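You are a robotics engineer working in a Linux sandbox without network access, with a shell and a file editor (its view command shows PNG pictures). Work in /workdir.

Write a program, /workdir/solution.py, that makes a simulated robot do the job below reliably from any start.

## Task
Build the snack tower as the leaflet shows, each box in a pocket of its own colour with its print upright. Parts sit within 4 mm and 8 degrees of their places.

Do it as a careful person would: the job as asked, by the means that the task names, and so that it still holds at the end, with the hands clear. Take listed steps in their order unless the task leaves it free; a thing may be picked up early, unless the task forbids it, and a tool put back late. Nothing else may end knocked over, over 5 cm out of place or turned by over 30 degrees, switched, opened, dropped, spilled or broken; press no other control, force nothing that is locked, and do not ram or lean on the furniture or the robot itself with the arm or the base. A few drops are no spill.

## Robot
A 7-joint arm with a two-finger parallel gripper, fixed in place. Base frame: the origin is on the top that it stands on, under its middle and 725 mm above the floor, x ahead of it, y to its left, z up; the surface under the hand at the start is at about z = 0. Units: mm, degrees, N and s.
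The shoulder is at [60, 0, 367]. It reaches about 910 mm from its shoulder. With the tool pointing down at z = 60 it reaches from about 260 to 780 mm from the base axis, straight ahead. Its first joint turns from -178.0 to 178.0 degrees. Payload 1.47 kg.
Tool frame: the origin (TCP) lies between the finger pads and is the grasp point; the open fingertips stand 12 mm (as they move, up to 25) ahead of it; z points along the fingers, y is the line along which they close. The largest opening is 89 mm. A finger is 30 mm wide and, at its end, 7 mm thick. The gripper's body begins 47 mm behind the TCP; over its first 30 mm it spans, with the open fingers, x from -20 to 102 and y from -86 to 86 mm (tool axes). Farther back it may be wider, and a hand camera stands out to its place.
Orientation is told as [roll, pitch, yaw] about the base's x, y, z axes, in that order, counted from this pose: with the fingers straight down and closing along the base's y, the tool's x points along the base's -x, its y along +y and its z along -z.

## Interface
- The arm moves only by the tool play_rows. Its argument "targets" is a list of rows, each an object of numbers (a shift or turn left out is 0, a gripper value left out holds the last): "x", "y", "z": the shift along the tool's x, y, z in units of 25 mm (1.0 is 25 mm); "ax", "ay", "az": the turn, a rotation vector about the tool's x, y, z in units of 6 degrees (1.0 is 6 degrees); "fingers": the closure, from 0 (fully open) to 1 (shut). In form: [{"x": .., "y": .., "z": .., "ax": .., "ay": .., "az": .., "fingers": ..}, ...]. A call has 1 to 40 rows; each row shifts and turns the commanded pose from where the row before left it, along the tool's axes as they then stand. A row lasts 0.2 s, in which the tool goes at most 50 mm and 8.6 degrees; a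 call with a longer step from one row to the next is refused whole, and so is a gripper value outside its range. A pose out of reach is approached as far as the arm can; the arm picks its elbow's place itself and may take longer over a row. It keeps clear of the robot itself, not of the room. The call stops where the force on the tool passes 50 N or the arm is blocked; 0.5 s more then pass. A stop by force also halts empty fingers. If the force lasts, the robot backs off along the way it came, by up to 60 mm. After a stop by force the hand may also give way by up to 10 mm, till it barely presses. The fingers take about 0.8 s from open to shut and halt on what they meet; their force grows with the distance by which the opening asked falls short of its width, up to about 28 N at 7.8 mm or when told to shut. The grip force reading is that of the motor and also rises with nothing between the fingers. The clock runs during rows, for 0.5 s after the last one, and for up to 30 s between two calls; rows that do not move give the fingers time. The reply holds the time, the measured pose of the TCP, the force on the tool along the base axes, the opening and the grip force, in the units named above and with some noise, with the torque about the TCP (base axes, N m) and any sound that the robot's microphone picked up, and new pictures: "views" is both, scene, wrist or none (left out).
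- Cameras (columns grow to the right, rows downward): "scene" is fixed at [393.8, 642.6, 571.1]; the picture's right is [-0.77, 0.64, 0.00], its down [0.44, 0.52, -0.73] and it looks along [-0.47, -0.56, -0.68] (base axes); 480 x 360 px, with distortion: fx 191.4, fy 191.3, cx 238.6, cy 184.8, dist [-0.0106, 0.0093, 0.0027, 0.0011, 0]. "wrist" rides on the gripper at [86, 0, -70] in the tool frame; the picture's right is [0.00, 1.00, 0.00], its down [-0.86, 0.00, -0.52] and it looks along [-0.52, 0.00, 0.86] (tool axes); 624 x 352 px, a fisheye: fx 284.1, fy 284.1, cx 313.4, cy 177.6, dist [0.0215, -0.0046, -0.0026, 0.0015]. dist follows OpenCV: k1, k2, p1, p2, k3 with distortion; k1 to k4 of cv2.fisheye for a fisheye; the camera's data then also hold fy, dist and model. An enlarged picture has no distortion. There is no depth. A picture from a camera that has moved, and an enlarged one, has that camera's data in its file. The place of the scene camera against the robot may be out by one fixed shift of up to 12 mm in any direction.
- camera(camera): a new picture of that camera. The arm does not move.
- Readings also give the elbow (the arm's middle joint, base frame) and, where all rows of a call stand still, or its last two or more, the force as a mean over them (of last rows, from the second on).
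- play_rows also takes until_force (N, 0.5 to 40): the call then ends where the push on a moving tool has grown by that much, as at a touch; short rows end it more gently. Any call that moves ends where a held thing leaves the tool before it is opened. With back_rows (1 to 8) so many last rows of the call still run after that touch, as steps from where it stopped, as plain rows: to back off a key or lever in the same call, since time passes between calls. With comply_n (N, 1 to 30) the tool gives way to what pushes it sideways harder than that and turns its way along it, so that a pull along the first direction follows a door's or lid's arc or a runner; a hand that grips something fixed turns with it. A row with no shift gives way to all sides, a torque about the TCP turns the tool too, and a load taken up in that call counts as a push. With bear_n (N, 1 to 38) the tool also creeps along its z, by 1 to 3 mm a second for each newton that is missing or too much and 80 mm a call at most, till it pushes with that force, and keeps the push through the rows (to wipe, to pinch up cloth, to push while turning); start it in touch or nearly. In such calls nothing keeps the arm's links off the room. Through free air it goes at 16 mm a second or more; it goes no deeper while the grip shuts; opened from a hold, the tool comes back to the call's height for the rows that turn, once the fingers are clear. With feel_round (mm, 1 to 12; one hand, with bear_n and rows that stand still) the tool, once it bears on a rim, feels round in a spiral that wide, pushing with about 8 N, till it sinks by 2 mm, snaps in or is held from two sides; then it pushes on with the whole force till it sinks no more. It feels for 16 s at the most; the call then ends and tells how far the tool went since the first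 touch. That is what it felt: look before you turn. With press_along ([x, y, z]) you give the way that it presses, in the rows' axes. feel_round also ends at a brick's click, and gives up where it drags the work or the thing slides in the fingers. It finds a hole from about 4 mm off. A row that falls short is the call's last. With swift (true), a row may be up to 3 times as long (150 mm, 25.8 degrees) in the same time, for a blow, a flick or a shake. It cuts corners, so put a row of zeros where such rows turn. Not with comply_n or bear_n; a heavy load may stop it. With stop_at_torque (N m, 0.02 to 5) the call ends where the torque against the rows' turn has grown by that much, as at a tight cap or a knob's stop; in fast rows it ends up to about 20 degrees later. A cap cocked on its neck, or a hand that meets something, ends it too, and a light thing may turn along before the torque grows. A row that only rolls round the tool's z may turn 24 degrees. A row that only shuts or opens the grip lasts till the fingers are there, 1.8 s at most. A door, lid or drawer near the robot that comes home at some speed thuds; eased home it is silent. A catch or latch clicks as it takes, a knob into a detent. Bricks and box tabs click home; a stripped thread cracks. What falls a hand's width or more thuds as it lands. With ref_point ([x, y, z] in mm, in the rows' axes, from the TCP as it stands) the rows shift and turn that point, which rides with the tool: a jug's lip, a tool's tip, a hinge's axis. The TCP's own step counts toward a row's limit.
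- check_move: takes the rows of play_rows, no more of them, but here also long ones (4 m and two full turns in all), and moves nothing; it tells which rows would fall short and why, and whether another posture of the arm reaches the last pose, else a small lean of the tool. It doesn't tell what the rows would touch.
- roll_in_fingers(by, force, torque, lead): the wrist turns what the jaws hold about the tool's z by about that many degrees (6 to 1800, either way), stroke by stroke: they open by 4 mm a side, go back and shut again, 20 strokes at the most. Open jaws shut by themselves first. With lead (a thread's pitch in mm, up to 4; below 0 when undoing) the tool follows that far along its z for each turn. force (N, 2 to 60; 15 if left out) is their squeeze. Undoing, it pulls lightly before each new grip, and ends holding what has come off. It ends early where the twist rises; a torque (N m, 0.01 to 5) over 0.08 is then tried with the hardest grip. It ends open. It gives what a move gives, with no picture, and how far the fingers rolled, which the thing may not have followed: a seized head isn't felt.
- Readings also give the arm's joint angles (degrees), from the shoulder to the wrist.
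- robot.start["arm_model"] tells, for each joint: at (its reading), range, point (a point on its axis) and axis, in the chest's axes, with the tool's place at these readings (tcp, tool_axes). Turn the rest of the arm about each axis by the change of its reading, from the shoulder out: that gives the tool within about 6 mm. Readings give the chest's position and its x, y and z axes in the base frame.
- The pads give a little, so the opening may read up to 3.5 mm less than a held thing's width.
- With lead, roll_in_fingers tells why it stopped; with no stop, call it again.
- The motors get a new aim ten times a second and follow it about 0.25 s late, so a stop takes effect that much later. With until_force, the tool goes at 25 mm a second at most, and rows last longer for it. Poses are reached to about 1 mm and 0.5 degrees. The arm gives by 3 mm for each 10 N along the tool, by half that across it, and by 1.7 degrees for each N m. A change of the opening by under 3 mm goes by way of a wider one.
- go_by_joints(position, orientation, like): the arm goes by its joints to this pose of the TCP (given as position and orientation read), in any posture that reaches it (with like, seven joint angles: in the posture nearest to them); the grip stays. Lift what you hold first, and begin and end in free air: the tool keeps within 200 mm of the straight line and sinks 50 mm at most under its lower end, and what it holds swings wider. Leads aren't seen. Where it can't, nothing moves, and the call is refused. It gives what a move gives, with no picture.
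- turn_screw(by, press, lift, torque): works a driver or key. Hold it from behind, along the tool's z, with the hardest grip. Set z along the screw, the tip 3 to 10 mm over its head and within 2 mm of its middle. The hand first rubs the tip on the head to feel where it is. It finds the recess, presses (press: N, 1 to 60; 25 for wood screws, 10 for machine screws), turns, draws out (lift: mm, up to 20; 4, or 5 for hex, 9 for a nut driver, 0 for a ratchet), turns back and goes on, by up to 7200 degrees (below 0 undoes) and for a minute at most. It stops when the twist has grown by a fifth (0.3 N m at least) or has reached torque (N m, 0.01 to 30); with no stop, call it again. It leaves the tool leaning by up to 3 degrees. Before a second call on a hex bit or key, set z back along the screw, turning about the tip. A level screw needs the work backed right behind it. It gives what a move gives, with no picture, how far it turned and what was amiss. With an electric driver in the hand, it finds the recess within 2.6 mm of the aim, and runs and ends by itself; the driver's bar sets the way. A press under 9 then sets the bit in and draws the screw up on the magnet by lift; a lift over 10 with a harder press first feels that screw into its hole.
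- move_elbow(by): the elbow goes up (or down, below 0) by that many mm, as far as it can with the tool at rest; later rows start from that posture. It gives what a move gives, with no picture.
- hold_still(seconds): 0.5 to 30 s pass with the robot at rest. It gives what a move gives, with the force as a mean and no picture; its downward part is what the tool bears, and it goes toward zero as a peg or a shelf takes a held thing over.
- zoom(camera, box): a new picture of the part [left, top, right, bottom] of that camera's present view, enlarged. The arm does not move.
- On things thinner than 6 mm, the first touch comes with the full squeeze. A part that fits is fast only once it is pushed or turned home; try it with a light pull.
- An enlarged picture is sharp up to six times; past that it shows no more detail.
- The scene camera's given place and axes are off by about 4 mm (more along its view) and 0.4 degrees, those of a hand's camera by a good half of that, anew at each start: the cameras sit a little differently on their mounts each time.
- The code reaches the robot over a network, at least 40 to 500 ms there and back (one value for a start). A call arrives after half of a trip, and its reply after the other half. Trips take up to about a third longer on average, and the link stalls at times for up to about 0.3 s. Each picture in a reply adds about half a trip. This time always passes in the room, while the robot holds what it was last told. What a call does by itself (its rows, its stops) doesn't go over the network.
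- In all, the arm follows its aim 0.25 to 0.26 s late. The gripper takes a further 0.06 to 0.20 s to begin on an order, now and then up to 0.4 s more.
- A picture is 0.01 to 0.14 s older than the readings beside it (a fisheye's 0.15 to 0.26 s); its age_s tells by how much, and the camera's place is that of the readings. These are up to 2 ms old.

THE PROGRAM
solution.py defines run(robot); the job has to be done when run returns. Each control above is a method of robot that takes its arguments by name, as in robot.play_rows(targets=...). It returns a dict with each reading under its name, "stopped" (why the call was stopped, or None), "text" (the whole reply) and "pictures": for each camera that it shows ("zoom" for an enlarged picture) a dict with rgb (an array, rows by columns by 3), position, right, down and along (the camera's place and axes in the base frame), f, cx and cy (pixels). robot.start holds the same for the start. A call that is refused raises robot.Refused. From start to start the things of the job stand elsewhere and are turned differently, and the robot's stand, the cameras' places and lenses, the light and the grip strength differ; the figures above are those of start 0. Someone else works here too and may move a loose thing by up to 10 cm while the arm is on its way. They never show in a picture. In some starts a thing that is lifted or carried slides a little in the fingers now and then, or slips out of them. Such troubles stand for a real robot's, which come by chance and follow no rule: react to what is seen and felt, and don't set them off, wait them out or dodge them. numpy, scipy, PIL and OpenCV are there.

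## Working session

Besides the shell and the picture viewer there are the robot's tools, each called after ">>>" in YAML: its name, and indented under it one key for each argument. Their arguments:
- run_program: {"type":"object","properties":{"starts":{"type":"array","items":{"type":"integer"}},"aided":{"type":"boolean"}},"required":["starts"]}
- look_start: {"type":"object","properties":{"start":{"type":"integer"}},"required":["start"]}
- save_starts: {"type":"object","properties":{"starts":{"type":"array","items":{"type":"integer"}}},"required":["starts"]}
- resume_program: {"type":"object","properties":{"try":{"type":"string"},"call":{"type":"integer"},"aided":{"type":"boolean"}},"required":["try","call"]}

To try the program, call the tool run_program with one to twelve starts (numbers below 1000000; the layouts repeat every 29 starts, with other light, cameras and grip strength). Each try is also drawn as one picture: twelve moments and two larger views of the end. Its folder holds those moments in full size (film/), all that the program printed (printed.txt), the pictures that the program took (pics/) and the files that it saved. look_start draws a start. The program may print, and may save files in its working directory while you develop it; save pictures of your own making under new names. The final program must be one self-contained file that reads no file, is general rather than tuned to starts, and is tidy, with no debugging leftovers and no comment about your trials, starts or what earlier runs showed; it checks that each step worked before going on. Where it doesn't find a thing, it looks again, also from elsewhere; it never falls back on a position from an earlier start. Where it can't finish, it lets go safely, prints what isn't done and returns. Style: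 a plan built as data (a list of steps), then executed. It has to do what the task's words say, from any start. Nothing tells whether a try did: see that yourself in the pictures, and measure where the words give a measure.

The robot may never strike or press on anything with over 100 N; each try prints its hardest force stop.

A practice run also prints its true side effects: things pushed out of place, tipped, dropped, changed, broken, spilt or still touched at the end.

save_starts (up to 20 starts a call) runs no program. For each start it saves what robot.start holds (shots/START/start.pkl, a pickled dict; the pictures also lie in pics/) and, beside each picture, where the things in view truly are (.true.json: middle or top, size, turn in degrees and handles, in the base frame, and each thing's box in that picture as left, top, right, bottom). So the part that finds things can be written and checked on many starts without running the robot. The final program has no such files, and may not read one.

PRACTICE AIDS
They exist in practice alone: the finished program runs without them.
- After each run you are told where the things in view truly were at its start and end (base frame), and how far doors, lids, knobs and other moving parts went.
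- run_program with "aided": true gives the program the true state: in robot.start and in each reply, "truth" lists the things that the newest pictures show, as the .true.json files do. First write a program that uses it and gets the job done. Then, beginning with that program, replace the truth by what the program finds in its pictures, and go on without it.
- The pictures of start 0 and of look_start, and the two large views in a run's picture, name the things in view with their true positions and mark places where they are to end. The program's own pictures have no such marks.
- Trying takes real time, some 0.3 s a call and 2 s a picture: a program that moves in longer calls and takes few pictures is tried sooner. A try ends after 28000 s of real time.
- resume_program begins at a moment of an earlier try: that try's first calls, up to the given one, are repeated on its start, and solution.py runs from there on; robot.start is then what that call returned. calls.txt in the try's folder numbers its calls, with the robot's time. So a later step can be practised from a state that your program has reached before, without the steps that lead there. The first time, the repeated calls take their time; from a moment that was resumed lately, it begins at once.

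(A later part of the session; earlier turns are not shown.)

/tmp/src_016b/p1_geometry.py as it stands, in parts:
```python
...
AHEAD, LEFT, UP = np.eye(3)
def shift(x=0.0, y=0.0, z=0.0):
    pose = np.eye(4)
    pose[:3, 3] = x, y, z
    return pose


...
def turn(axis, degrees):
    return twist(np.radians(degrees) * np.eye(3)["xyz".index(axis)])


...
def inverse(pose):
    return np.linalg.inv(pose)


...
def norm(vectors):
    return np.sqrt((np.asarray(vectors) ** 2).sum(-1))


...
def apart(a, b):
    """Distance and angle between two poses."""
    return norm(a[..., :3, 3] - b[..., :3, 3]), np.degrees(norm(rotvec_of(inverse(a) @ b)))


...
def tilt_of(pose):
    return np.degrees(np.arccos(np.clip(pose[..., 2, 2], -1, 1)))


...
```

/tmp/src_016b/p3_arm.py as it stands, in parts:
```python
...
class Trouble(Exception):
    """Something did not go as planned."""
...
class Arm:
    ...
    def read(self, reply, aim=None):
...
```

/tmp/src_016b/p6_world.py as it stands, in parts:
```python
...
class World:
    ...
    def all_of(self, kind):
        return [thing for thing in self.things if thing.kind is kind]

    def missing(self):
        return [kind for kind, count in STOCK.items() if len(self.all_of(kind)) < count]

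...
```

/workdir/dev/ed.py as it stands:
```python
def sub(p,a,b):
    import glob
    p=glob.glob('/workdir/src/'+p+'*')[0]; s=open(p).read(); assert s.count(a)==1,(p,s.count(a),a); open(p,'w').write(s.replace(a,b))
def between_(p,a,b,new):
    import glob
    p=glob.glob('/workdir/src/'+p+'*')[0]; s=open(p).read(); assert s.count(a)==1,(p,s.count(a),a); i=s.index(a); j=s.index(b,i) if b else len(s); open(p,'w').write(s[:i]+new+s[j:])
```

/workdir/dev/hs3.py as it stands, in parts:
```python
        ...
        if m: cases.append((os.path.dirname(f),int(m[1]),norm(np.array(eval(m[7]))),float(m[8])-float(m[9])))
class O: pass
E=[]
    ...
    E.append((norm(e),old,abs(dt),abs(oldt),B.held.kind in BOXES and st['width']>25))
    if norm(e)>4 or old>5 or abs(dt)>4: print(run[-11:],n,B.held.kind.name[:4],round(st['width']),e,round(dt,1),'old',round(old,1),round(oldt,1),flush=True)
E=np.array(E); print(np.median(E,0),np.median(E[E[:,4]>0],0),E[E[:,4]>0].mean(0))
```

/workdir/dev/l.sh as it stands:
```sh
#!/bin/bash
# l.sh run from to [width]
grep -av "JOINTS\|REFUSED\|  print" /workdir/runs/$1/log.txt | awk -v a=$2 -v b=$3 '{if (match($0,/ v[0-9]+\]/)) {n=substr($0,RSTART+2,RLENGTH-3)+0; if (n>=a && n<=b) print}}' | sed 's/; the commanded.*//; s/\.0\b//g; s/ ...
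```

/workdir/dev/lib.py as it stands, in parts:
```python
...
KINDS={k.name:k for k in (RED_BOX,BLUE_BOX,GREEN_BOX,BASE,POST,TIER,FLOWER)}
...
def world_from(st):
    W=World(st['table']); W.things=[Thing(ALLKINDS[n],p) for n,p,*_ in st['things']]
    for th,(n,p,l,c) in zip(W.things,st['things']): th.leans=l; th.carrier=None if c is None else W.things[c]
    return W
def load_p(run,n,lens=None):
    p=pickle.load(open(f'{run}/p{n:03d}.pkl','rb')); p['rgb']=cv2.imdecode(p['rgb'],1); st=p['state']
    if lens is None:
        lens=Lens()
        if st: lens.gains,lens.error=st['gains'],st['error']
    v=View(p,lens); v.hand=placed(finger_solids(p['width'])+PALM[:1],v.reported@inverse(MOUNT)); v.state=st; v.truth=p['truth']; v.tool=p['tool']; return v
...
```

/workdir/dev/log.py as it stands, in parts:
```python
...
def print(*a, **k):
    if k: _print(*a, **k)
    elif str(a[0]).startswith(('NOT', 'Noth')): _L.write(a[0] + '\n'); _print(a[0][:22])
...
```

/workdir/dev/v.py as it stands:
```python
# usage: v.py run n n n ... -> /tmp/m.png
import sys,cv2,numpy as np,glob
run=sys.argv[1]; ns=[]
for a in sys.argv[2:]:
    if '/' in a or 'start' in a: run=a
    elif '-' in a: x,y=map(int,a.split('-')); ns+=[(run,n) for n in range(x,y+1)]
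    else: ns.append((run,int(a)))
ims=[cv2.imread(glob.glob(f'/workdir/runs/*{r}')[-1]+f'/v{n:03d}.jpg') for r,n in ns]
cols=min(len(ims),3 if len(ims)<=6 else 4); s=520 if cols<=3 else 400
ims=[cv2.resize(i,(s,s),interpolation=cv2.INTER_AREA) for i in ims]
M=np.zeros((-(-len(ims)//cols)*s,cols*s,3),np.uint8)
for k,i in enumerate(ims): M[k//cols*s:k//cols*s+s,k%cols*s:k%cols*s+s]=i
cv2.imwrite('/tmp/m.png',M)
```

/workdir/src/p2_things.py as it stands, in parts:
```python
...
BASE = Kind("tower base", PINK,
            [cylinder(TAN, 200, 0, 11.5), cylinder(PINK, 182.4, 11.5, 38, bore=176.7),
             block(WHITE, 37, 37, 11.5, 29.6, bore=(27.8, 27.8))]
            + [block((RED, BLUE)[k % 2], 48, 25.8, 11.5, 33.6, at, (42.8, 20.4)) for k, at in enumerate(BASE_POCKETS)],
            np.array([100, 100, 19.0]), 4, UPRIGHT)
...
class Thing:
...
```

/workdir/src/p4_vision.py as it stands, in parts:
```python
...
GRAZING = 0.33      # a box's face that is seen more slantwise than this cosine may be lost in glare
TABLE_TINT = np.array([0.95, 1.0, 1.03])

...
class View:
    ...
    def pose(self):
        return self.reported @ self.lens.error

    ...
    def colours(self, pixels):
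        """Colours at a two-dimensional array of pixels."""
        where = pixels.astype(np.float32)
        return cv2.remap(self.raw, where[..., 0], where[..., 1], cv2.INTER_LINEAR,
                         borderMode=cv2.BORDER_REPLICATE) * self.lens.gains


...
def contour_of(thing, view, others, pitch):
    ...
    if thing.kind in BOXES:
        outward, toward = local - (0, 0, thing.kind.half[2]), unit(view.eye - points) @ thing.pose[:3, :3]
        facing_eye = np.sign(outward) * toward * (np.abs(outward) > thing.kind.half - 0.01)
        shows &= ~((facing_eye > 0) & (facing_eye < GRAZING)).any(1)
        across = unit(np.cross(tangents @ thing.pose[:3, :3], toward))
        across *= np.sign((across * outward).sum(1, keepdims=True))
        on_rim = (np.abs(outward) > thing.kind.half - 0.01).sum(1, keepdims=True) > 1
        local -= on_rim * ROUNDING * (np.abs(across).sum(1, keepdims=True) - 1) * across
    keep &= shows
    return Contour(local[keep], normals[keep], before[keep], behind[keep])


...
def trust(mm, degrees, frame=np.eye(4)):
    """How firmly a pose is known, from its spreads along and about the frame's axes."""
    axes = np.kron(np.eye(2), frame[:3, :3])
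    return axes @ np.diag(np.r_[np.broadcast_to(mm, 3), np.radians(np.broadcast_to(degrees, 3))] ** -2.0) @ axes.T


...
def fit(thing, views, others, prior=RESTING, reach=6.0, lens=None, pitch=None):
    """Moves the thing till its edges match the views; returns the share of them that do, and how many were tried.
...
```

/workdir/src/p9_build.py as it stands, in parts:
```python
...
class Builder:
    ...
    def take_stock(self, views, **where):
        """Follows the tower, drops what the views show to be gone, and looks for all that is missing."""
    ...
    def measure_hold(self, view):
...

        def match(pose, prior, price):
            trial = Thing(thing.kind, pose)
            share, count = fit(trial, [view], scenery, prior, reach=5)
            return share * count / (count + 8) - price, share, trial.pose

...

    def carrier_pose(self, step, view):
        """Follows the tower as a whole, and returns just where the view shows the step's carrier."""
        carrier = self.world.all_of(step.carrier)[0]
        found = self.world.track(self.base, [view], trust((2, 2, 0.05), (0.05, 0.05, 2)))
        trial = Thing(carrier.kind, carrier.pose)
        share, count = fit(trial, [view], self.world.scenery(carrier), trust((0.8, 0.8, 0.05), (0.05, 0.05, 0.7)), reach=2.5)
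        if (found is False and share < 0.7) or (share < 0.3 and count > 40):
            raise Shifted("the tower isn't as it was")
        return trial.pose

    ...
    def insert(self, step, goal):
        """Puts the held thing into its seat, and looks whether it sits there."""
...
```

View /tmp/m.png

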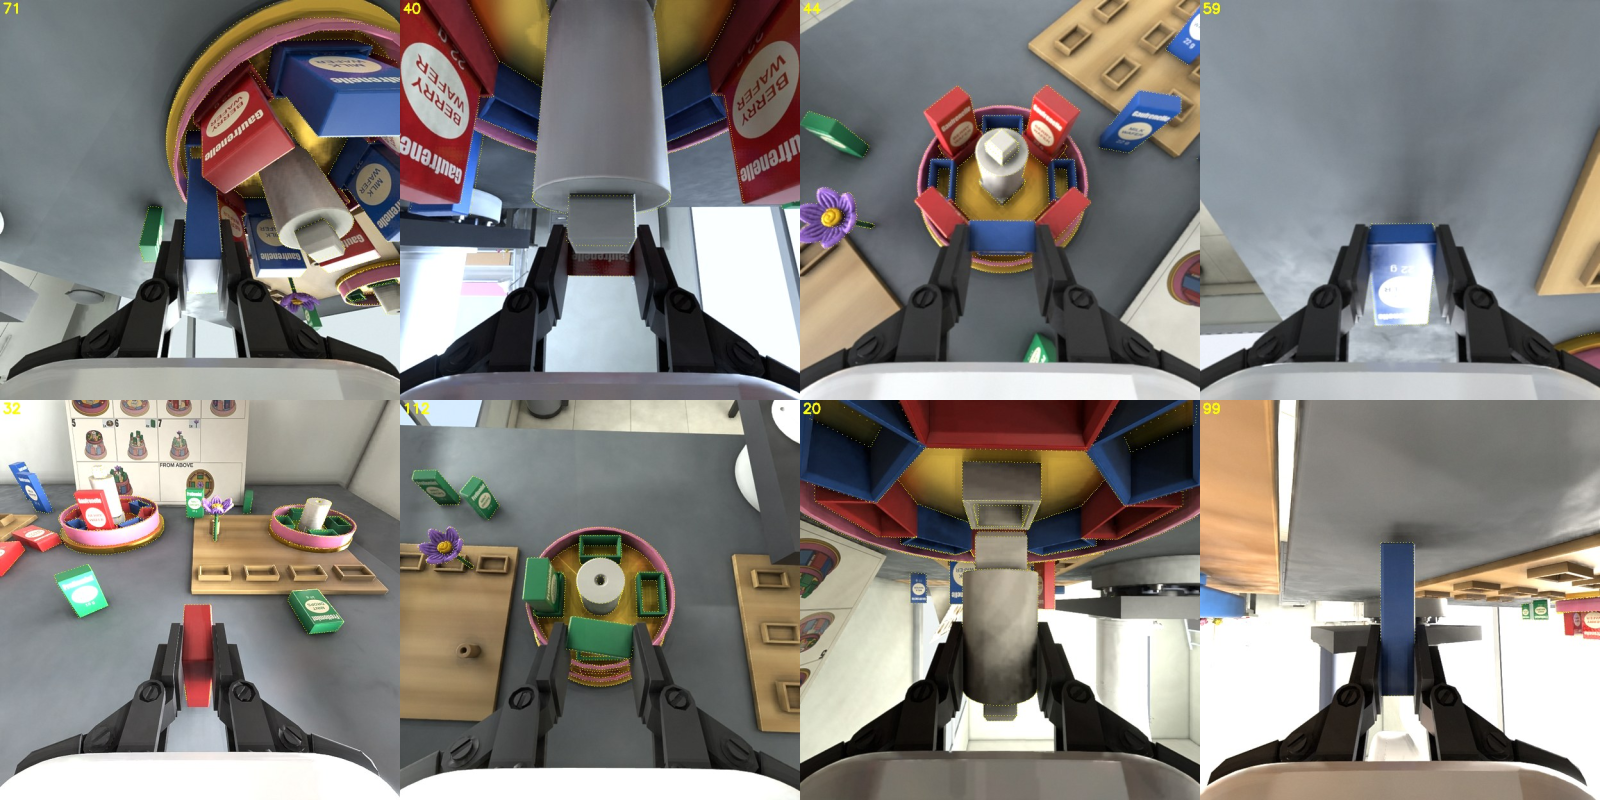

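```bash
cd /workdir; python3 - <<'E'
import sys; sys.path.insert(0,'dev')
from ed import *
between_('p9','        def match(pose, prior, price):','    def carrier_pose','''        def match(pose, prior):
            trial = Thing(thing.kind, pose)
            share, count = fit(trial, [view], scenery, prior, reach=5)
            return share, share * count / (count + 8), trial.pose

        def best(first, others, lead):
            better = [other for other in others if min(other[0] - first[0], other[1] - first[1]) > lead]
            return max(better, key=lambda found: found[1], default=first)

        ups = np.array([UP, self.arm.pose[:3, :3] @ self.taken_at[2, :3]])     # it may have slid against either
        spread = np.linalg.inv(trust((1.2, 0.7, 1.2), (1.5, 1.2 + 2 * norm(ups[0] - ups[1]), 2), self.arm.pose))
        firmly, loosely = np.linalg.inv(spread + block_diag(8 * ups.T @ ups, 0, 0, 0)), trust((4, 0.7, 4), (3, 6, 3), self.arm.pose)
        found = best(match(thing.pose, firmly), [match(shift(*-mm * up) @ thing.pose, firmly)
                                                 for up in ups[:1 + (ups[0] @ ups[1] < 0.95)] for mm in range(7, 43, 7)], 0.04)
        if found[0] < 0.75:
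            swung = [shift(z=-slide) @ self.arm.pose @ shift(z=10) @ turn("y", swing) @ turn("x", tip) @ shift(z=-10) @ self.hold
                     for slide, swing, tip in product((0, 8, 16), (0, -12, 12, -24, 24), (0, -9, 9))]
            found = best(found, [match(pose, loosely) for pose in swung], 0.1)
        if found[0] < 0.35:
            raise Trouble(f"the {thing.kind.name} can't be made out in the fingers")
        thing.pose, self.hold = found[2], inverse(self.arm.pose) @ found[2]

''')
sub('p4','''    keep &= shows
''','''    washed_out = view.colours(pixels[:, None] + np.outer((-2, 2), (1, 1)) * aside[:, None]).min((1, 2)) > GLARE if len(pixels) else False
    keep &= shows & ~washed_out
''')
sub('p4','TABLE_TINT =','GLARE = 215        # where no colour is darker than this on either side of an edge, the edge may not show\nTABLE_TINT =')
E
sed -i 's/if len(pixels) else False/if len(pixels) else keep/' src/p4*
export OMP_NUM_THREADS=1; time (python3 dev/hs3.py 0 2 >/tmp/a0 & python3 dev/hs3.py 1 2 >/tmp/a1; wait); sort /tmp/a0 /tmp/a1
```

```text
/012_start6 71 blue 18 [ -0.79   0.9  -19.97] 0.5 old 1.7 0.3
/014_start5 18 cent 42 [ 0.78 -0.59  0.28] 0.1 old 31.7 7.0
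012_start16 41 red  39 [-3.79 -1.7   0.44] -1.2 old 3.9 -1.2
012_start16 42 red  39 [-3.6  -2.32  0.17] -1.0 old 4.3 -0.9
012_start16 44 the red wafer box can't be made out in the fingers 2.9
012_start17 43 blue 18 [-0.8  -0.31  0.1 ] 0.0 old 10.5 -0.4
014_start21 29 cent 42 [ 2.35  2.57 -9.55] 7.9 old 2.2 -0.4
014_start21 42 red  18 [-0.77  0.1   0.28] -0.1 old 7.4 0.3
014_start21 43 red  18 [-0.44  1.95  4.1 ] -0.8 old 4.5 -0.8
014_start21 99 blue 18 [-0.42 -0.06 -0.35] -4.6 old 0.6 -4.8
015_start42 20 cent 42 [ 0.4  -5.89 -0.91] 2.7 old 1.0 -0.3
016_start36 120 gree 36 [ 0.15 -0.06  0.3 ] -1.4 old 19.3 -3.7
016_start36 121 gree 36 [-0.24  0.57  1.85] -2.1 old 24.9 1.2
016_start36 122 gree 36 [ 0.56 -0.45  1.08] -6.3 old 12.3 18.1
016_start36 123 gree 36 [ 1.07 -1.19 -2.36] -2.1 old 14.4 -14.2
016_start40 40 red  41 [-3.54  0.52 -2.06] 0.1 old 3.0 0.5
016_start40 42 red  41 [-2.59 -2.73 -1.96] 2.2 old 4.2 0.8
016_start48 112 gree 38 [ 3.89 -2.98 -2.15] 10.4 old 0.5 2.3
[1.08 1.09 0.42 0.4  0.  ] [1.38 1.45 0.6  0.6  1.  ] [1.52 1.72 0.75 0.87 1.  ]
[1.13 1.14 0.43 0.4  0.  ] [1.31 1.36 0.57 0.6  1.  ] [1.47 1.74 0.69 0.84 1.  ]
real	2m17.356s
user	4m27.424s
sys	0m1.768s
```

```bash
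cd /workdir; sed -i 's/for pose in swung\], 0.1)/for pose in swung], 0.2)/' src/p9*; sed -i 's/^class O: pass/class O: pass\nif len(sys.argv)>3: cases=[c for c in cases if f"{c[0][-11:].strip(chr(47))}:{c[1]}" in sys.argv[3:]]/' dev/hs3.py; sed -i 's/if norm(e)>4 or old>5/if len(sys.argv)>3 or norm(e)>4 or old>5/' dev/hs3.py; OMP_NUM_THREADS=1 python3 dev/hs3.py 0 1 014_start21:29 015_start42:20 016_start48:112 014_start9:22 016_start36:122 016_start36:123 016_start40:36 016_start40:30; dev/l.sh 016_start40 22 43; python3 dev/v.py 016_start40 23-42
```

```text
014_start21 29 cent 42 [ 2.35  2.57 -9.55] 7.9 old 2.2 -0.4
/014_start9 22 cent 42 [ 0.12  0.56 -0.71] 1.5 old 1.1 1.0
015_start42 20 cent 42 [ 0.4  -5.89 -0.91] 2.7 old 1.0 -0.3
016_start36 122 gree 36 [ 0.56 -0.45  1.08] -6.3 old 12.3 18.1
016_start36 123 gree 36 [-2.21  1.   -2.8 ] -14.6 old 14.4 -14.2
016_start40 30 red  18 [-0.51  0.45 -2.93] -0.9 old 3.5 -0.4
016_start40 36 red  42 [-1.69  0.61 -0.66] -0.3 old 1.0 -0.2
016_start48 112 gree 38 [ 3.89 -2.98 -2.15] 10.4 old 0.5 2.3
[3.36 1.65 4.52 0.7  0.5 ] [2.81 6.63 8.34 8.25 1.  ] [3.07 7.05 7.89 8.7  1.  ]
[v22]   track red wa[89, 335, 48]t0 True [1, 79] moved [0.5, 0]  ERR[-0.6, -0.5, 0.3] tilt0/0 yaw0.5
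[v22] TROUBLE-INJECT red wafer box 1 [340, 304, 63]
[v22] TROUBLE injected
[v22] forget red wa[340, 304, 132]t0
[v25]   track tower [336, 371, 19]t0 True [0.73, 1375] moved [0.6, 0.2]  ERR[-1, 0.1, 0.1] tilt0.1/0 yaw-0.3
[v26]   track red wa[-96, 499, 20]t90 True [1, 96] moved [0.1, 0]  ERR[-0.7, -0.3, -0] tilt90/90 yaw81.5
[v27]   track red wa[-96, 499, 20]t90 True [1, 76] moved [0.1, 0]  ERR[-0.7, -0.2, 0] tilt90/90 yaw-34.1
[v27] PLAN red wa[-96, 499, 20]t90 cost 6.2 w18 lean 15/75 to [332, 439, 12] t0 1.0s
[v28]   track red wa[-96, 499, 20]t90 True [1, 96] moved [0.2, 0.1]  ERR[-0.9, -0.3, 0] tilt90/90 yaw18.9
[v29]   hold [0.94, 34] d [-1.3, 1, -2.9] [0.4, -4, 0.1] w 17.6  ERR[-2.3, -0.1, -0.1] tilt3.6/0 yaw0.4
[v29]   track tower [335, 371, 19]t0 True [0.87, 171] moved [0.9, 0.2]  ERR[-1.8, -0.3, 0.1] tilt0.1/0 yaw-0.5
[v29]   carrier [0.82, 104] d [0.3, 0.1]  ERR[-1.5, -0.2, 0.1] tilt0.1/0 yaw-0.4
[v30]   hold [0.82, 32] d [0.4, -0.3, -0.7] [-0.2, -3.3, 0.1] w 17.6  ERR[-3.5, 0.2, 0.1] tilt3.6/4 yaw0.4
[v30]   track tower [335, 371, 19]t0 True [0.9, 154] moved [0.1, 0]  ERR[-1.9, -0.3, 0.1] tilt0.1/0 yaw-0.5
[v30]   carrier [0.82, 89] d [0.3, 0.2]  ERR[-1.7, -0.1, 0.1] tilt0.1/0 yaw-0.4
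[v30] TROUBLE the hand has no room, as the part lies in it
[v30]   route 6 7.0s
[v31]   hold [1, 45] d [-0.5, -1.3, 3.6] [-0.5, 5.5, -0.1] w 17.6  ERR[-1, -0.6, -0.5] tilt5.6/7 yaw0.8
[v32]   hold [1, 39] d [-0.7, -0.2, 1.2] [0.4, -0, -0.2] w 17.6  ERR[-1.3, 0.7, -2.1] tilt0.1/2 yaw0.4
[v32]   lower short -1.3 off [-0.1, -0.1] F [-0.7, 0.2, 1]
[v33]   track red wa[183, 243, 9]t90 True [1, 81] moved [0.1, 0.1]  ERR[-0.5, -0.6, 0] tilt90/90 yaw-0.4
[v34]   track red wa[183, 244, 9]t90 True [1, 60] moved [0.6, 0.1]  ERR[-1, -0.2, 0] tilt90/90 yaw-0.1
[v34] PLAN red wa[183, 244, 9]t90 cost 9 w40 lean 54/36 to [403, 375, 12] t0 9.7s
[v35]   track red wa[184, 244, 9]t90 True [1, 41] moved [0.6, 0.1]  ERR[-0.5, -0.4, 0] tilt90/90 yaw-0.2
[v36]   hold [0.32, 75] d [4.1, 4.9, 5.2] [-5.5, 1.8, 8.8] w 42.2  ERR[0.4, 0.8, 0.4] tilt9.8/10 yaw-4.7
[v36]   track tower [337, 371, 19]t0 True [0.94, 288] moved [1.7, 0]  ERR[-0.4, 0.3, 0.1] tilt0.1/0 yaw-0.5
[v36]   carrier [0.94, 260] d [0, 0]  ERR[-0.4, 0.2, 0.1] tilt0.1/0 yaw-0.5
[v37]   hold [0.99, 44] d [-1.2, 0.1, 0.8] [-0.1, -1.5, 0.3] w 42.2  ERR[-1.3, 0.6, -0] tilt1.5/1 yaw-4.6
[v37]   track tower [337, 372, 19]t0 True [0.92, 257] moved [0.3, 0.1]  ERR[-0.3, 0.6, 0.1] tilt0.1/0 yaw-0.6
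[v37]   carrier [0.91, 239] d [0.1, 0.1]  ERR[-0.3, 0.5, 0.1] tilt0.1/0 yaw-0.5
[v37]   lower short 21.7 off [0.3, 0] F [-0.1, 0.1, 1.2]
[v37]   lower short 22.1 off [-0.2, 1.6] F [0, -0.3, -0.3]
[v37]   lower short 20.5 off [-1.5, 0.3] F [-0.3, -0.6, 1]
[v37]   lower short 20.4 off [-1, -1.4] F [0.3, -0.6, 0.5]
[v37]   lower short 22.4 off [-0.2, -0.8] F [0, -0.4, -0.2]
[v37]   lower short 22.5 off [2.3, -1] F [-0.7, 0.4, 0.1]
[v38]   hold [0.99, 41] d [-0.5, -1, 0.7] [0.1, -0.1, -1.1] w 41.4  ERR[-1.6, -0.1, 0.2] tilt0.7/1 yaw-3.7
[v38]   track tower [337, 372, 19]t0 True [0.92, 247] moved [0.1, 0.1]  ERR[-0.4, 0.6, 0.1] tilt0.1/0 yaw-0.5
[v38]   carrier [0.92, 230] d [0.1, 0.1]  ERR[-0.4, 0.5, 0.1] tilt0.1/0 yaw-0.4
[v38]   lower short 22.1 off [0.7, -0.1] F [-1.3, -0.5, 0.5]
[v38]   lower short 20.1 off [-1.5, 0.2] F [-0.5, -0.4, 0.1]
[v38]   lower short 20.2 off [-1.3, -0.6] F [0, 0, 0.9]
[v38]   lower short 22.3 off [0.2, -1.2] F [0.1, 0.5, 0.3]
[v38]   lower short 22.3 off [1.3, -0.1] F [0.8, -0.1, 0.8]
[v38]   lower short 22.3 off [2.8, 0.2] F [0.6, -1, 1.1]
[v38]   lower short 22.2 off [1.4, -0.9] F [0.6, -0.9, 0.4]
[v38]   lower short 22.4 off [0.7, -2.5] F [-0.5, 0.1, 0.7]
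[v38]   lower short 22.4 off [0.7, -2.5] F [0.1, -0.1, 0.1]
[v38]   lower short 22.1 off [-1.1, -2.5] F [-0.1, -0.6, 0.5]
[v38]   lower short 21.3 off [-2, -0.8] F [0.1, -0.3, 0.8]
[v39]   hold [0.99, 42] d [-1, 0.1, 0.7] [0.6, -0.9, -0.5] w 41.4  ERR[-2.3, 0.6, -0.3] tilt1.3/2 yaw-4.8
[v39]   track tower [337, 371, 19]t0 True [0.91, 256] moved [0.3, 0]  ERR[-0.1, 0.5, 0.1] tilt0.1/0 yaw-0.6
[v39]   carrier [0.92, 237] d [0.1, 0.1]  ERR[-0.1, 0.4, 0.1] tilt0.1/0 yaw-0.5
[v40]   hold [0.99, 38] d [0.4, 0.5, -0.4] [0.4, -1.3, 0] w 41.4  ERR[-2.9, 0.4, -0.8] tilt1.5/1 yaw-4.6
[v40]   track tower [337, 371, 19]t0 True [0.91, 247] moved [0.1, 0.1]  ERR[-0.2, 0.4, 0.1] tilt0.1/0 yaw-0.5
[v40]   carrier [0.92, 231] d [0.1, 0.1]  ERR[-0.2, 0.4, 0.1] tilt0.1/0 yaw-0.4
[v40]   lower short 21.7 off [0.2, -0] F [0.2, -0.4, 1.1]
[v40]   lower short 21.8 off [0.1, -1.4] F [0.1, 0.3, 0.1]
[v40]   lower short 21.7 off [1.2, -0.1] F [-0.2, -0.3, 1]
[v40]   lower short 21.9 off [1.7, -1] F [-0.6, 0.3, 0.1]
[v40]   lower short 21.7 off [-0.6, -0.1] F [0.1, -0.4, 0.7]
[v40]   lower short 20.5 off [-1.3, -1.5] F [0.5, -0.3, 0.4]
[v40]   lower short 22 off [-0.2, -2.4] F [-0.6, -1.1, 0.6]
[v40]   lower short 20.5 off [-1.1, -2] F [0.6, 0.1, 0.3]
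[v40]   lower short 22 off [1.3, -2.5] F [-0.1, 0.7, 1.3]
[v40]   lower short 21.9 off [0.4, 1.5] F [-0.1, 0.1, -0.2]
[v40]   lower short 21.2 off [-1.1, 0.9] F [0.1, -0.1, 0]
[v40]   lower short 22.1 off [1.7, 1.3] F [-0.4, -0.6, 0.2]
[v40]   lower short 22.2 off [2.6, 0.3] F [-0.3, -0.3, 0.9]
[v40]   lower short 21.9 off [3.7, -0.7] F [-0.5, -0.2, 0.3]
[v40]   lower short 22.2 off [3.3, 1.3] F [-0.8, -0.3, 0.4]
[v40]   lower short 22.4 off [0.3, 2.3] F [-1, 0.5, 0.5]
[v40]   lower short 21 off [-1.3, 2.1] F [-0.2, -0.3, 1.2]
[v40]   lower short 21.3 off [-2.7, 0.6] F [0.5, -0.1, 0.6]
[v40]   lower short 21.6 off [-2.9, -0.9] F [0.3, 0.3, 0.9]
[v40]   lower short 21.5 off [-3, -1.6] F [0.4, -0.1, 1.2]
[v40]   lower short 21.1 off [0.6, 2.2] F [-0.9, -0.2, 1.3]
[v40] TROUBLE the red wafer box doesn't go in
[v41]   hold [1, 55] d [-0.1, -1.9, 1.9] [-0.1, -2.4, -4.6] w 40.9  ERR[-1.5, -1.2, -1.6] tilt3/3 yaw-1.7
[v42]   hold [1, 56] d [-1.1, 0.2, 1.1] [-0.6, 0.9, -0.7] w 40.9  ERR[-2.4, -2.6, -2.3] tilt0.8/0 yaw-1
[v42]   lower short -2 off [-0.2, -0.3] F [-0.1, 0.2, 1.8]
[v43]   track red wa[206, 315, 9]t90 True [1, 84] moved [0.4, 0.1]  ERR[-0.9, -0.2, 0] tilt90/90 yaw0.4
```

View /tmp/m.png

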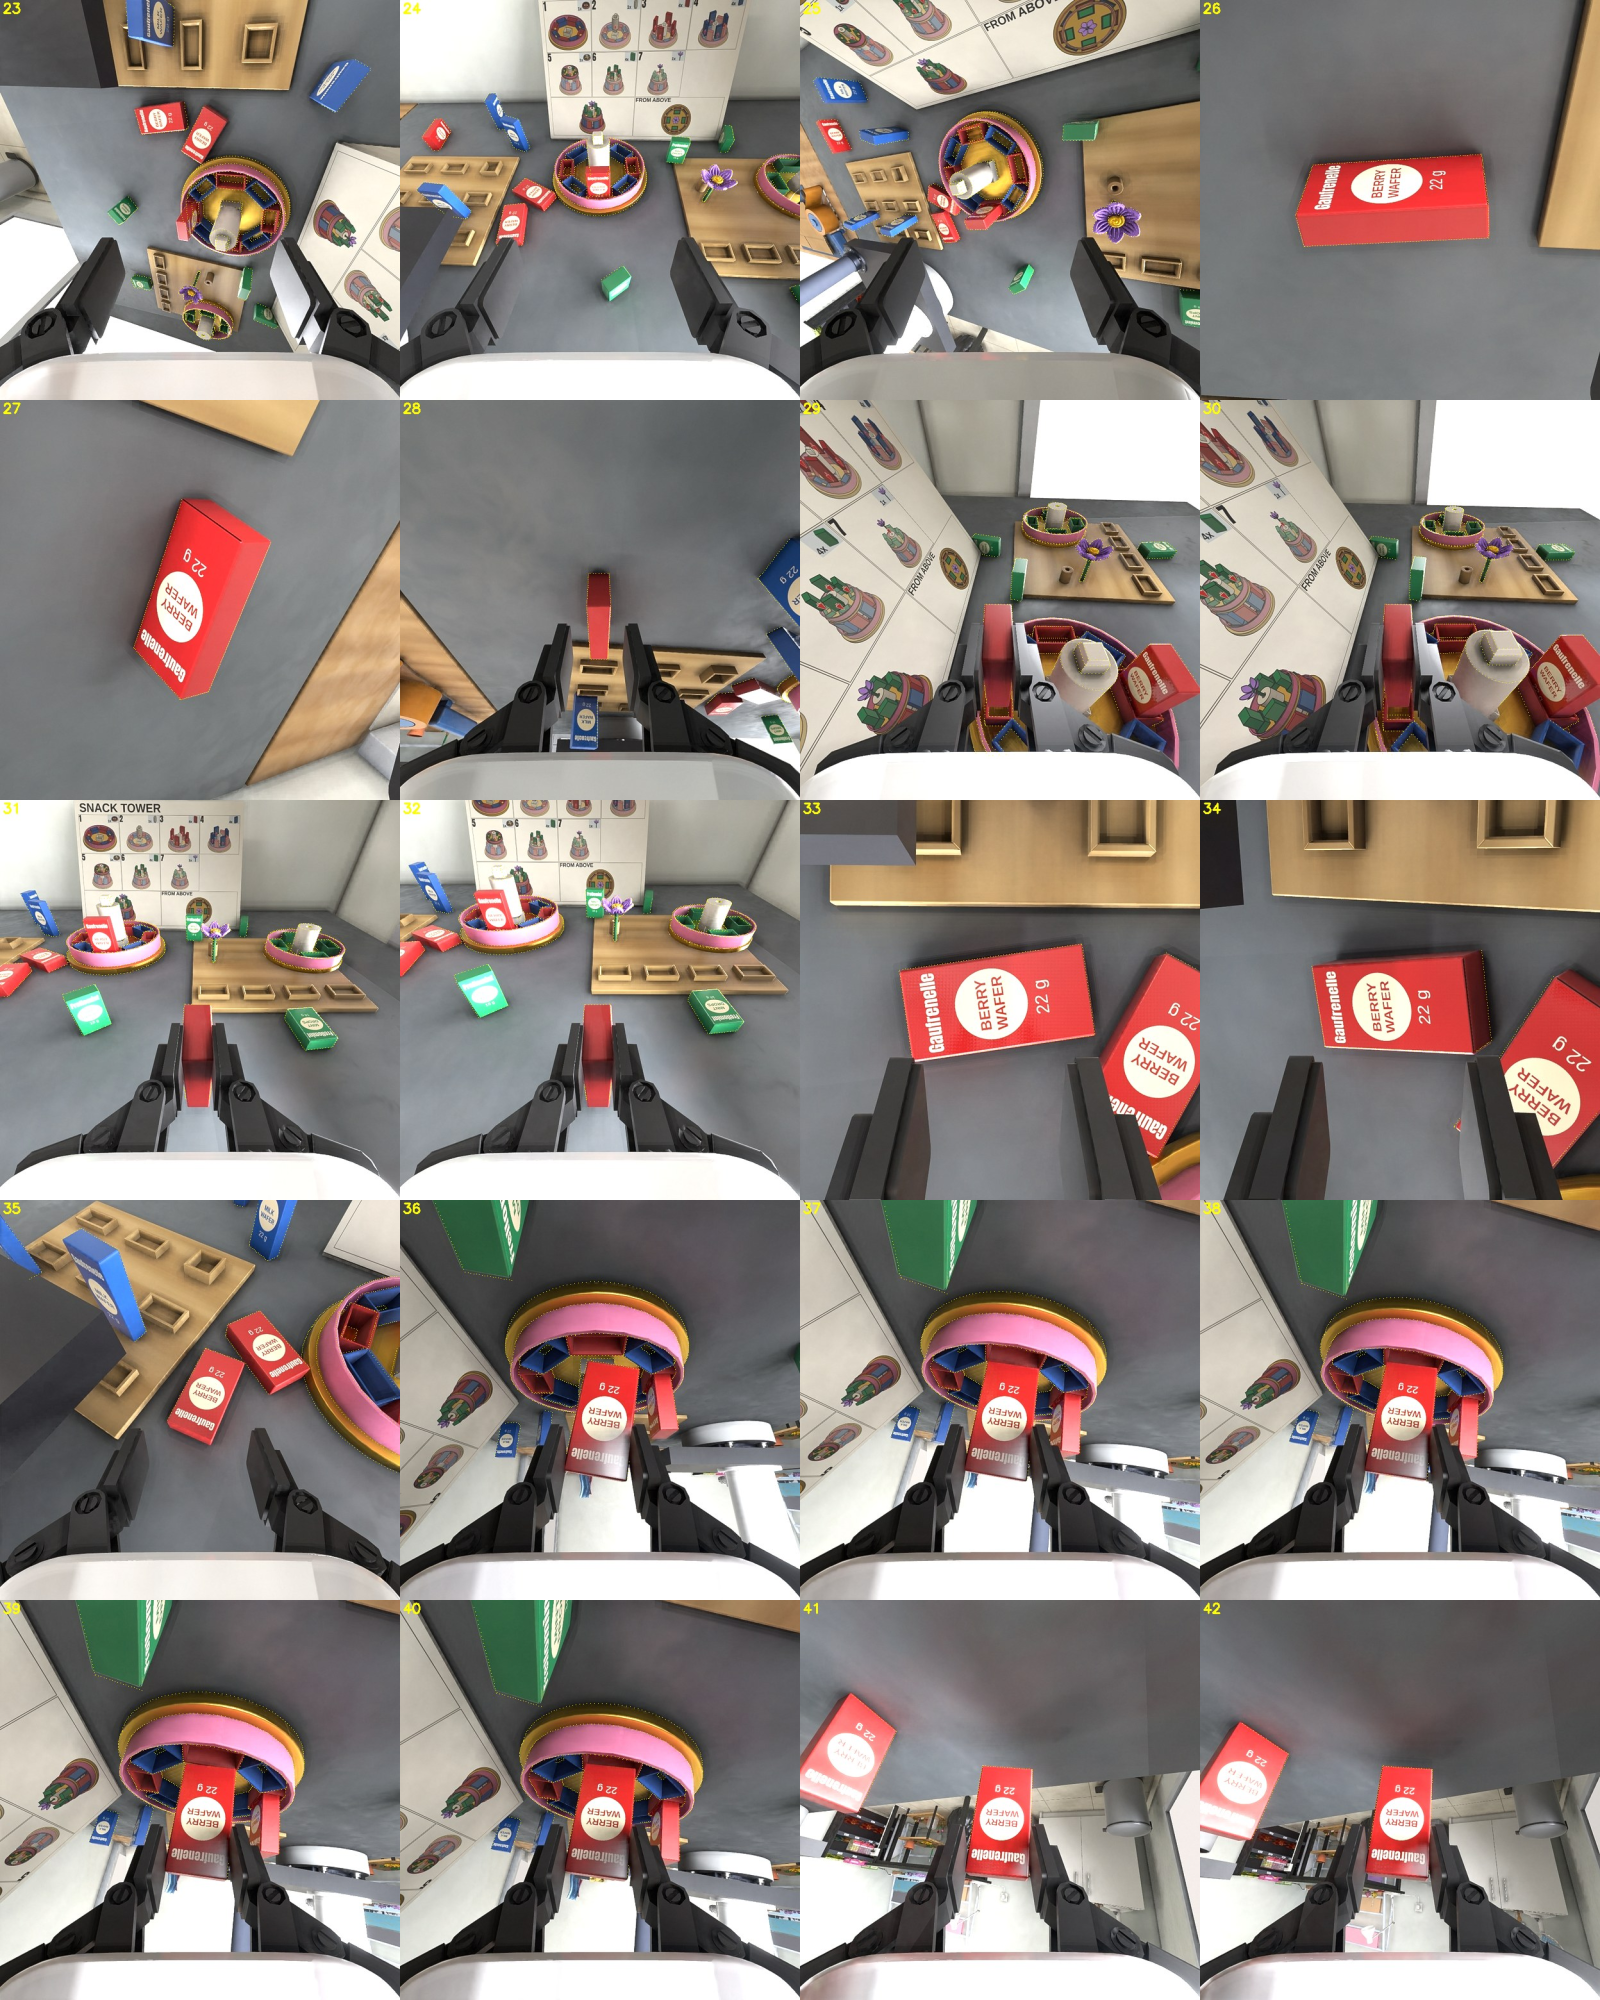

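```bash
cd /workdir; sed 's/^E=\[\]/E=[]; _f=fit\ndef fit(t,*a,**k):\n    p=t.middle; o=_f(t,*a,**k); o[0]>.5 and print("   ",np.round(o,2),t.middle-p,np.round(p,0)); return o/' dev/hs3.py > /tmp/hs4.py; OMP_NUM_THREADS=1 python3 /tmp/hs4.py 0 1 014_start21:29 015_start42:20 016_start48:112 | cut -c1-100 | awk 'NR<70'; python3 dev/v.py 014_start21 29 015_start42 20 016_start48 112
```

```text
    [ 0.66 94.  ] [-0.55 -1.53  0.11] [ -29. -399.   63.]
    [ 0.77 93.  ] [ 3.67  3.95 -1.74] [ -29. -399.   56.]
    [ 0.66 79.  ] [ 3.45  4.64 16.46] [ -29. -399.   35.]
    [ 0.6 84. ] [ 2.27  2.7  23.6 ] [ -29. -399.   28.]
    [ 0.58 94.  ] [ 0.06 -0.17 30.04] [ -29. -399.   21.]
    [ 0.51 69.  ] [-0.47 -2.71  1.63] [ -26. -393.   63.]
    [ 0.61 76.  ] [-1.   -4.74  3.26] [ -23. -387.   63.]
    [ 0.67 72.  ] [-2.57 -8.79  2.69] [ -20. -381.   62.]
    [ 0.62 52.  ] [-2.06 -4.21 -6.88] [ -17. -374.   62.]
    [ 0.66 44.  ] [-2.81 -3.13 -6.45] [ -14. -368.   62.]
    [ 0.66 42.  ] [-4.05 -4.28 -5.8 ] [ -11. -362.   61.]
014_start21 29 cent 42 [ 2.35  2.57 -9.55] 7.9 old 2.2 -0.4
    [ 0.75 72.  ] [ 0.43 -3.97 -0.6 ] [ 321. -317.   92.]
    [ 0.64 80.  ] [-0.06  3.69  2.11] [ 321. -317.   85.]
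    [ 0.69 94.  ] [-0.06 -3.74 -0.03] [ 322. -311.   89.]
    [ 0.68 95.  ] [ -0.99 -10.03   3.02] [ 322. -304.   85.]
    [  0.51 100.  ] [-1.06 -9.81  1.41] [ 323. -298.   82.]
015_start42 20 cent 42 [ 0.4  -5.89 -0.91] 2.7 old 1.0 -0.3
    [ 0.71 24.  ] [ 0.39  0.52 -0.06] [359. 328. 172.]
    [ 0.57 23.  ] [0.52 0.05 2.5 ] [359. 328. 165.]
    [ 0.97 37.  ] [0.24 0.65 0.99] [359. 328. 172.]
    [ 1. 33.] [ 0.63 -0.46  1.02] [355. 329. 172.]
    [ 1. 26.] [0.   2.16 0.42] [363. 329. 172.]
    [ 1. 25.] [0.43 0.16 3.52] [359. 334. 170.]
    [ 1. 21.] [ 0.75 -1.13  3.47] [355. 334. 170.]
    [ 1. 25.] [0.21 1.77 2.76] [363. 334. 170.]
    [ 1. 18.] [ 0.06  0.37 -2.75] [359. 324. 175.]
    [ 0.85 22.  ] [0.3  0.88 1.87] [355. 324. 175.]
    [ 0.97 38.  ] [-0.24  1.91 -1.72] [363. 324. 175.]
    [ 0.94 29.  ] [ 0.84 -1.38  4.47] [359. 339. 169.]
    [ 0.7 50. ] [-0.34 -0.18  3.07] [355. 339. 169.]
    [ 0.71 87.  ] [ 0.6  -0.23  2.59] [363. 339. 169.]
    [ 0.94 18.  ] [-0.04 -0.34 -3.29] [359. 320. 179.]
    [ 0.94 20.  ] [ 0.34  0.01 -1.87] [355. 320. 179.]
    [ 0.75 28.  ] [-0.29  2.36 -3.62] [363. 320. 179.]
    [ 0.97 37.  ] [ 0.31 -0.    4.68] [359. 328. 164.]
    [ 1. 32.] [ 0.78 -0.94  5.  ] [355. 329. 164.]
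    [ 1. 30.] [-0.06  2.54  5.51] [363. 329. 164.]
    [ 1. 25.] [ 0.49 -0.33  9.43] [359. 334. 162.]
    [ 0.95 21.  ] [ 1.02 -2.5   4.72] [355. 334. 162.]
    [ 1. 31.] [0.24 1.35 7.92] [363. 334. 162.]
    [ 1. 18.] [0.13 0.36 0.87] [359. 324. 167.]
    [ 0.95 21.  ] [0.4  0.21 3.71] [355. 324. 167.]
    [ 1. 37.] [-0.21  1.8   2.4 ] [363. 324. 167.]
    [  0.53 103.  ] [ 0.41 -1.95  2.63] [359. 339. 161.]
    [ 0.65 62.  ] [ 0.61 -3.4   1.53] [355. 339. 161.]
    [  0.6 111. ] [ 0.66 -0.18  7.85] [363. 339. 161.]
    [ 1. 17.] [ 0.03 -0.03  0.23] [359. 320. 171.]
    [ 0.89 19.  ] [0.34 0.02 3.04] [355. 320. 171.]
    [ 0.88 27.  ] [-0.53  2.98  2.25] [363. 320. 171.]
    [ 0.97 39.  ] [ 0.38 -0.58  9.26] [359. 328. 156.]
    [ 1. 33.] [ 0.93 -1.31  8.9 ] [355. 329. 156.]
    [ 0.76 31.  ] [ 0.36 -0.24  3.95] [363. 329. 156.]
    [ 0.88 26.  ] [ 0.9  -2.3   7.62] [359. 334. 154.]
    [ 0.82 22.  ] [ 0.6  -3.01  2.83] [355. 334. 154.]
    [ 0.72 31.  ] [ 0.77 -1.5   4.01] [363. 334. 154.]
    [ 0.91 22.  ] [0.43 0.31 2.5 ] [359. 324. 159.]
    [ 1. 12.] [ 0.75 -0.16  3.69] [355. 324. 159.]
    [ 0.94 39.  ] [-0.35  2.01  7.75] [363. 324. 159.]
    [  0.5 131. ] [-1.34 -2.55  1.22] [359. 339. 153.]
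    [ 0.59 31.  ] [ 0.5  -3.83  2.78] [355. 339. 153.]
    [  0.58 115.  ] [ 1.03 -1.77  6.4 ] [363. 339. 153.]
    [ 0.88 19.  ] [ 0.26 -0.25  1.4 ] [359. 320. 163.]
    [ 0.78 19.  ] [0.57 0.05 5.83] [355. 320. 163.]
    [ 0.92 27.  ] [-0.67  2.43  2.86] [363. 320. 163.]
016_start48 112 gree 38 [ 3.89 -2.98 -2.15] 10.4 old 0.5 2.3
[5.98 0.95 7.9  0.4  0.  ] [ 5.35  0.51 10.37  2.3   1.  ] [ 5.35  0.51 10.37  2.3   1.  ]
```

View /tmp/m.png

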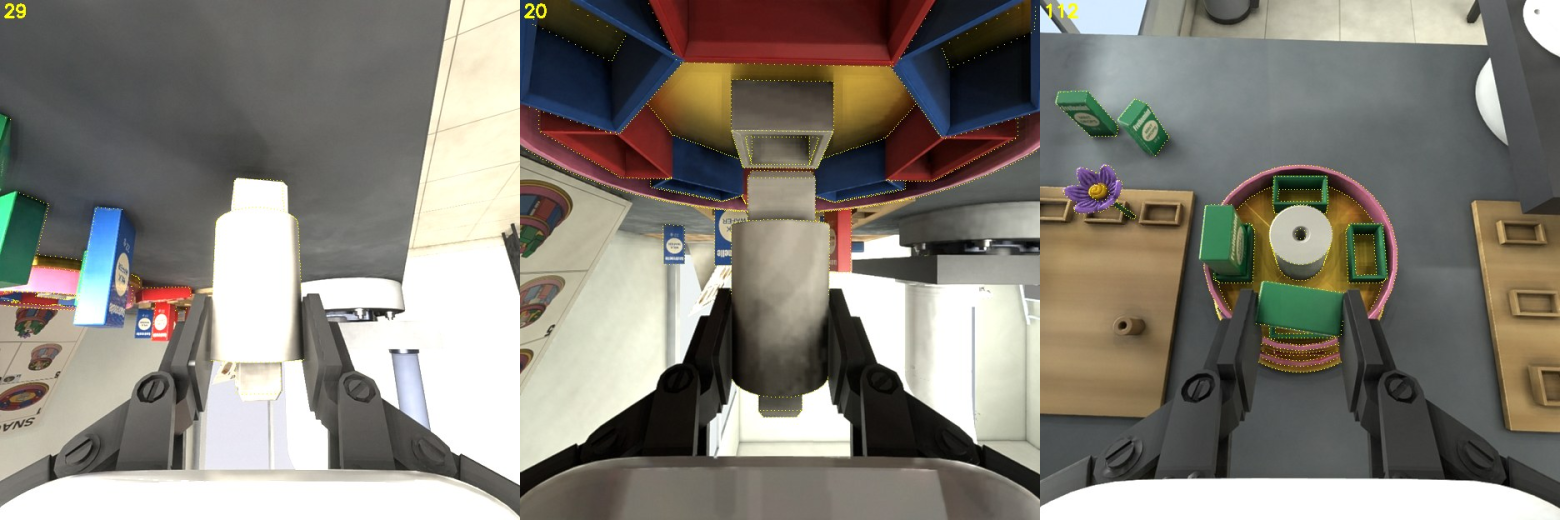

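```bash
cd /workdir; python3 - <<'E'
import sys; sys.path.insert(0,'dev')
from ed import *
sub('p9','return max(better, key=lambda found: found[1], default=first)','return max(better, key=lambda found: found[1] - 0.01 * sum(apart(found[2], thing.pose)), default=first)')
E
cat > dev/st.py <<'E'
# stray search on recorded cases: st.py part nparts [run:n ...]
exec(open('/workdir/dev/lib.py').read())
import re
def cases():
    out=[]
    for f in sorted(glob.glob('/workdir/runs/0[12][0-9]_start*/log.txt')):
        if f.split('/')[-2][:3]<'012': continue
        for l in open(f,errors='ignore'):
            m=re.search(r'v(\d+)\] forget (\w\w\w).*?(\[.*?\])t',l)
            if m and os.path.exists(os.path.dirname(f)+f'/p{int(m[1])+3:03d}.pkl'): out.append((os.path.dirname(f),int(m[1]),m[2],np.array(eval(m[3]))))
    return out
def setup(run,n,name,count=3):
    V=[load_p(run,k) for k in range(n+1,n+1+count)]; W=world_from(V[0].state); kind=[k for k in KINDS.values() if k.name[:3]==name][0]
    T={tuple(x['centre']):x for v in V for x in v.truth or [] if x['name']==kind.name}
    T=[t for t in T.values() if all(norm(th.middle-t['centre'])>8 for th in W.all_of(kind))]
    return V,W,kind,T
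if __name__=='__main__':
    C=cases()
    if len(sys.argv)>3: C=[c for c in C if f"{c[0].split('/')[-1]}:{c[1]}" in sys.argv[3:]]
    for run,n,name,place in C[int(sys.argv[1])::int(sys.argv[2])]:
        V,W,kind,T=setup(run,n,name)
        if kind not in W.missing() or V[0].state['held'] is not None: continue
        B=Builder.__new__(Builder); B.world=W; B.base=W.all_of(BASE)[0]; old=list(W.things); t0=time.time()
        B.take_stock(V,frame=shift(*place[:2]),half=(260,260))
        new=[t for t in W.things if t not in old]; s=''
        for th in new:
            t=min(T,key=lambda t:norm(th.middle-t['centre']),default=None); tl=float(tilt_of(th.pose)); tl=min(tl,180-tl)
            e=(norm(th.middle-t['centre']),abs(tl-min(t['tilt'],180-t['tilt']))) if t else (99,99)
            s+=f" {'seated' if th.carrier else 'L' if th.leans else 'flat'} e{e[0]:.0f}/{e[1]:.0f} {np.round(W.last[1:],2) if not th.carrier else ''}"+(' BAD' if e[0]>5 or e[1]>7 else '')
        gone=[t.kind.name for t in old if t not in W.things]
        print(run.split('/')[-1]+':'+str(n),name,[(round(norm((t['centre']-B.base.middle)[:2])),round(t['centre'][2]),t['tilt']) for t in T],s or ('NONE BAD' if T else 'none'),gone or '',f'{time.time()-t0:.0f}s',flush=True)
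E
export OMP_NUM_THREADS=1; time (python3 dev/st.py 0 2 >/tmp/a0 & python3 dev/st.py 1 2 >/tmp/a1; wait); sort /tmp/a0 /tmp/a1
```

```text
012_start14:68 gre [(341, 28, 0)]  flat e2/0 [   0.89 1917.77    0.97]  4s
012_start1:93 flo [(275, 14, 70)]  flat e3/0 [   0.67 3831.76    0.71]  4sTraceback (most recent call last):
  File "/workdir/dev/st.py", line 23, in <module>
    B=Builder.__new__(Builder); B.world=W; B.base=W.all_of(BASE)[0]; old=list(W.things); t0=time.time()
                                                  ~~~~~~~~~~~~~~^^^
IndexError: list index out of range
Traceback (most recent call last):
  File "/workdir/dev/st.py", line 23, in <module>
    B=Builder.__new__(Builder); B.world=W; B.base=W.all_of(BASE)[0]; old=list(W.things); t0=time.time()
                                                  ~~~~~~~~~~~~~~^^^
IndexError: list index out of range

real	0m4.865s
user	0m8.006s
sys	0m0.600s
```

```bash
cd /workdir; sed -i "s/if kind not in W.missing() or/if kind not in W.missing() or not W.all_of(BASE) or/" dev/st.py; export OMP_NUM_THREADS=1; time (python3 dev/st.py 0 2 >/tmp/a0 & python3 dev/st.py 1 2 >/tmp/a1; wait); sort /tmp/a0 /tmp/a1 | sed 's/  */ /g; s/_start/_/' > /tmp/st_0; wc -l /tmp/st_0; grep -v "flat e[0-3]/[0-3] \[ 0.[789]" /tmp/st_0
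```

```text
Still running in the background as job /tmp/bash_jobs.1000/720cc2314397 (pid 7302).
```

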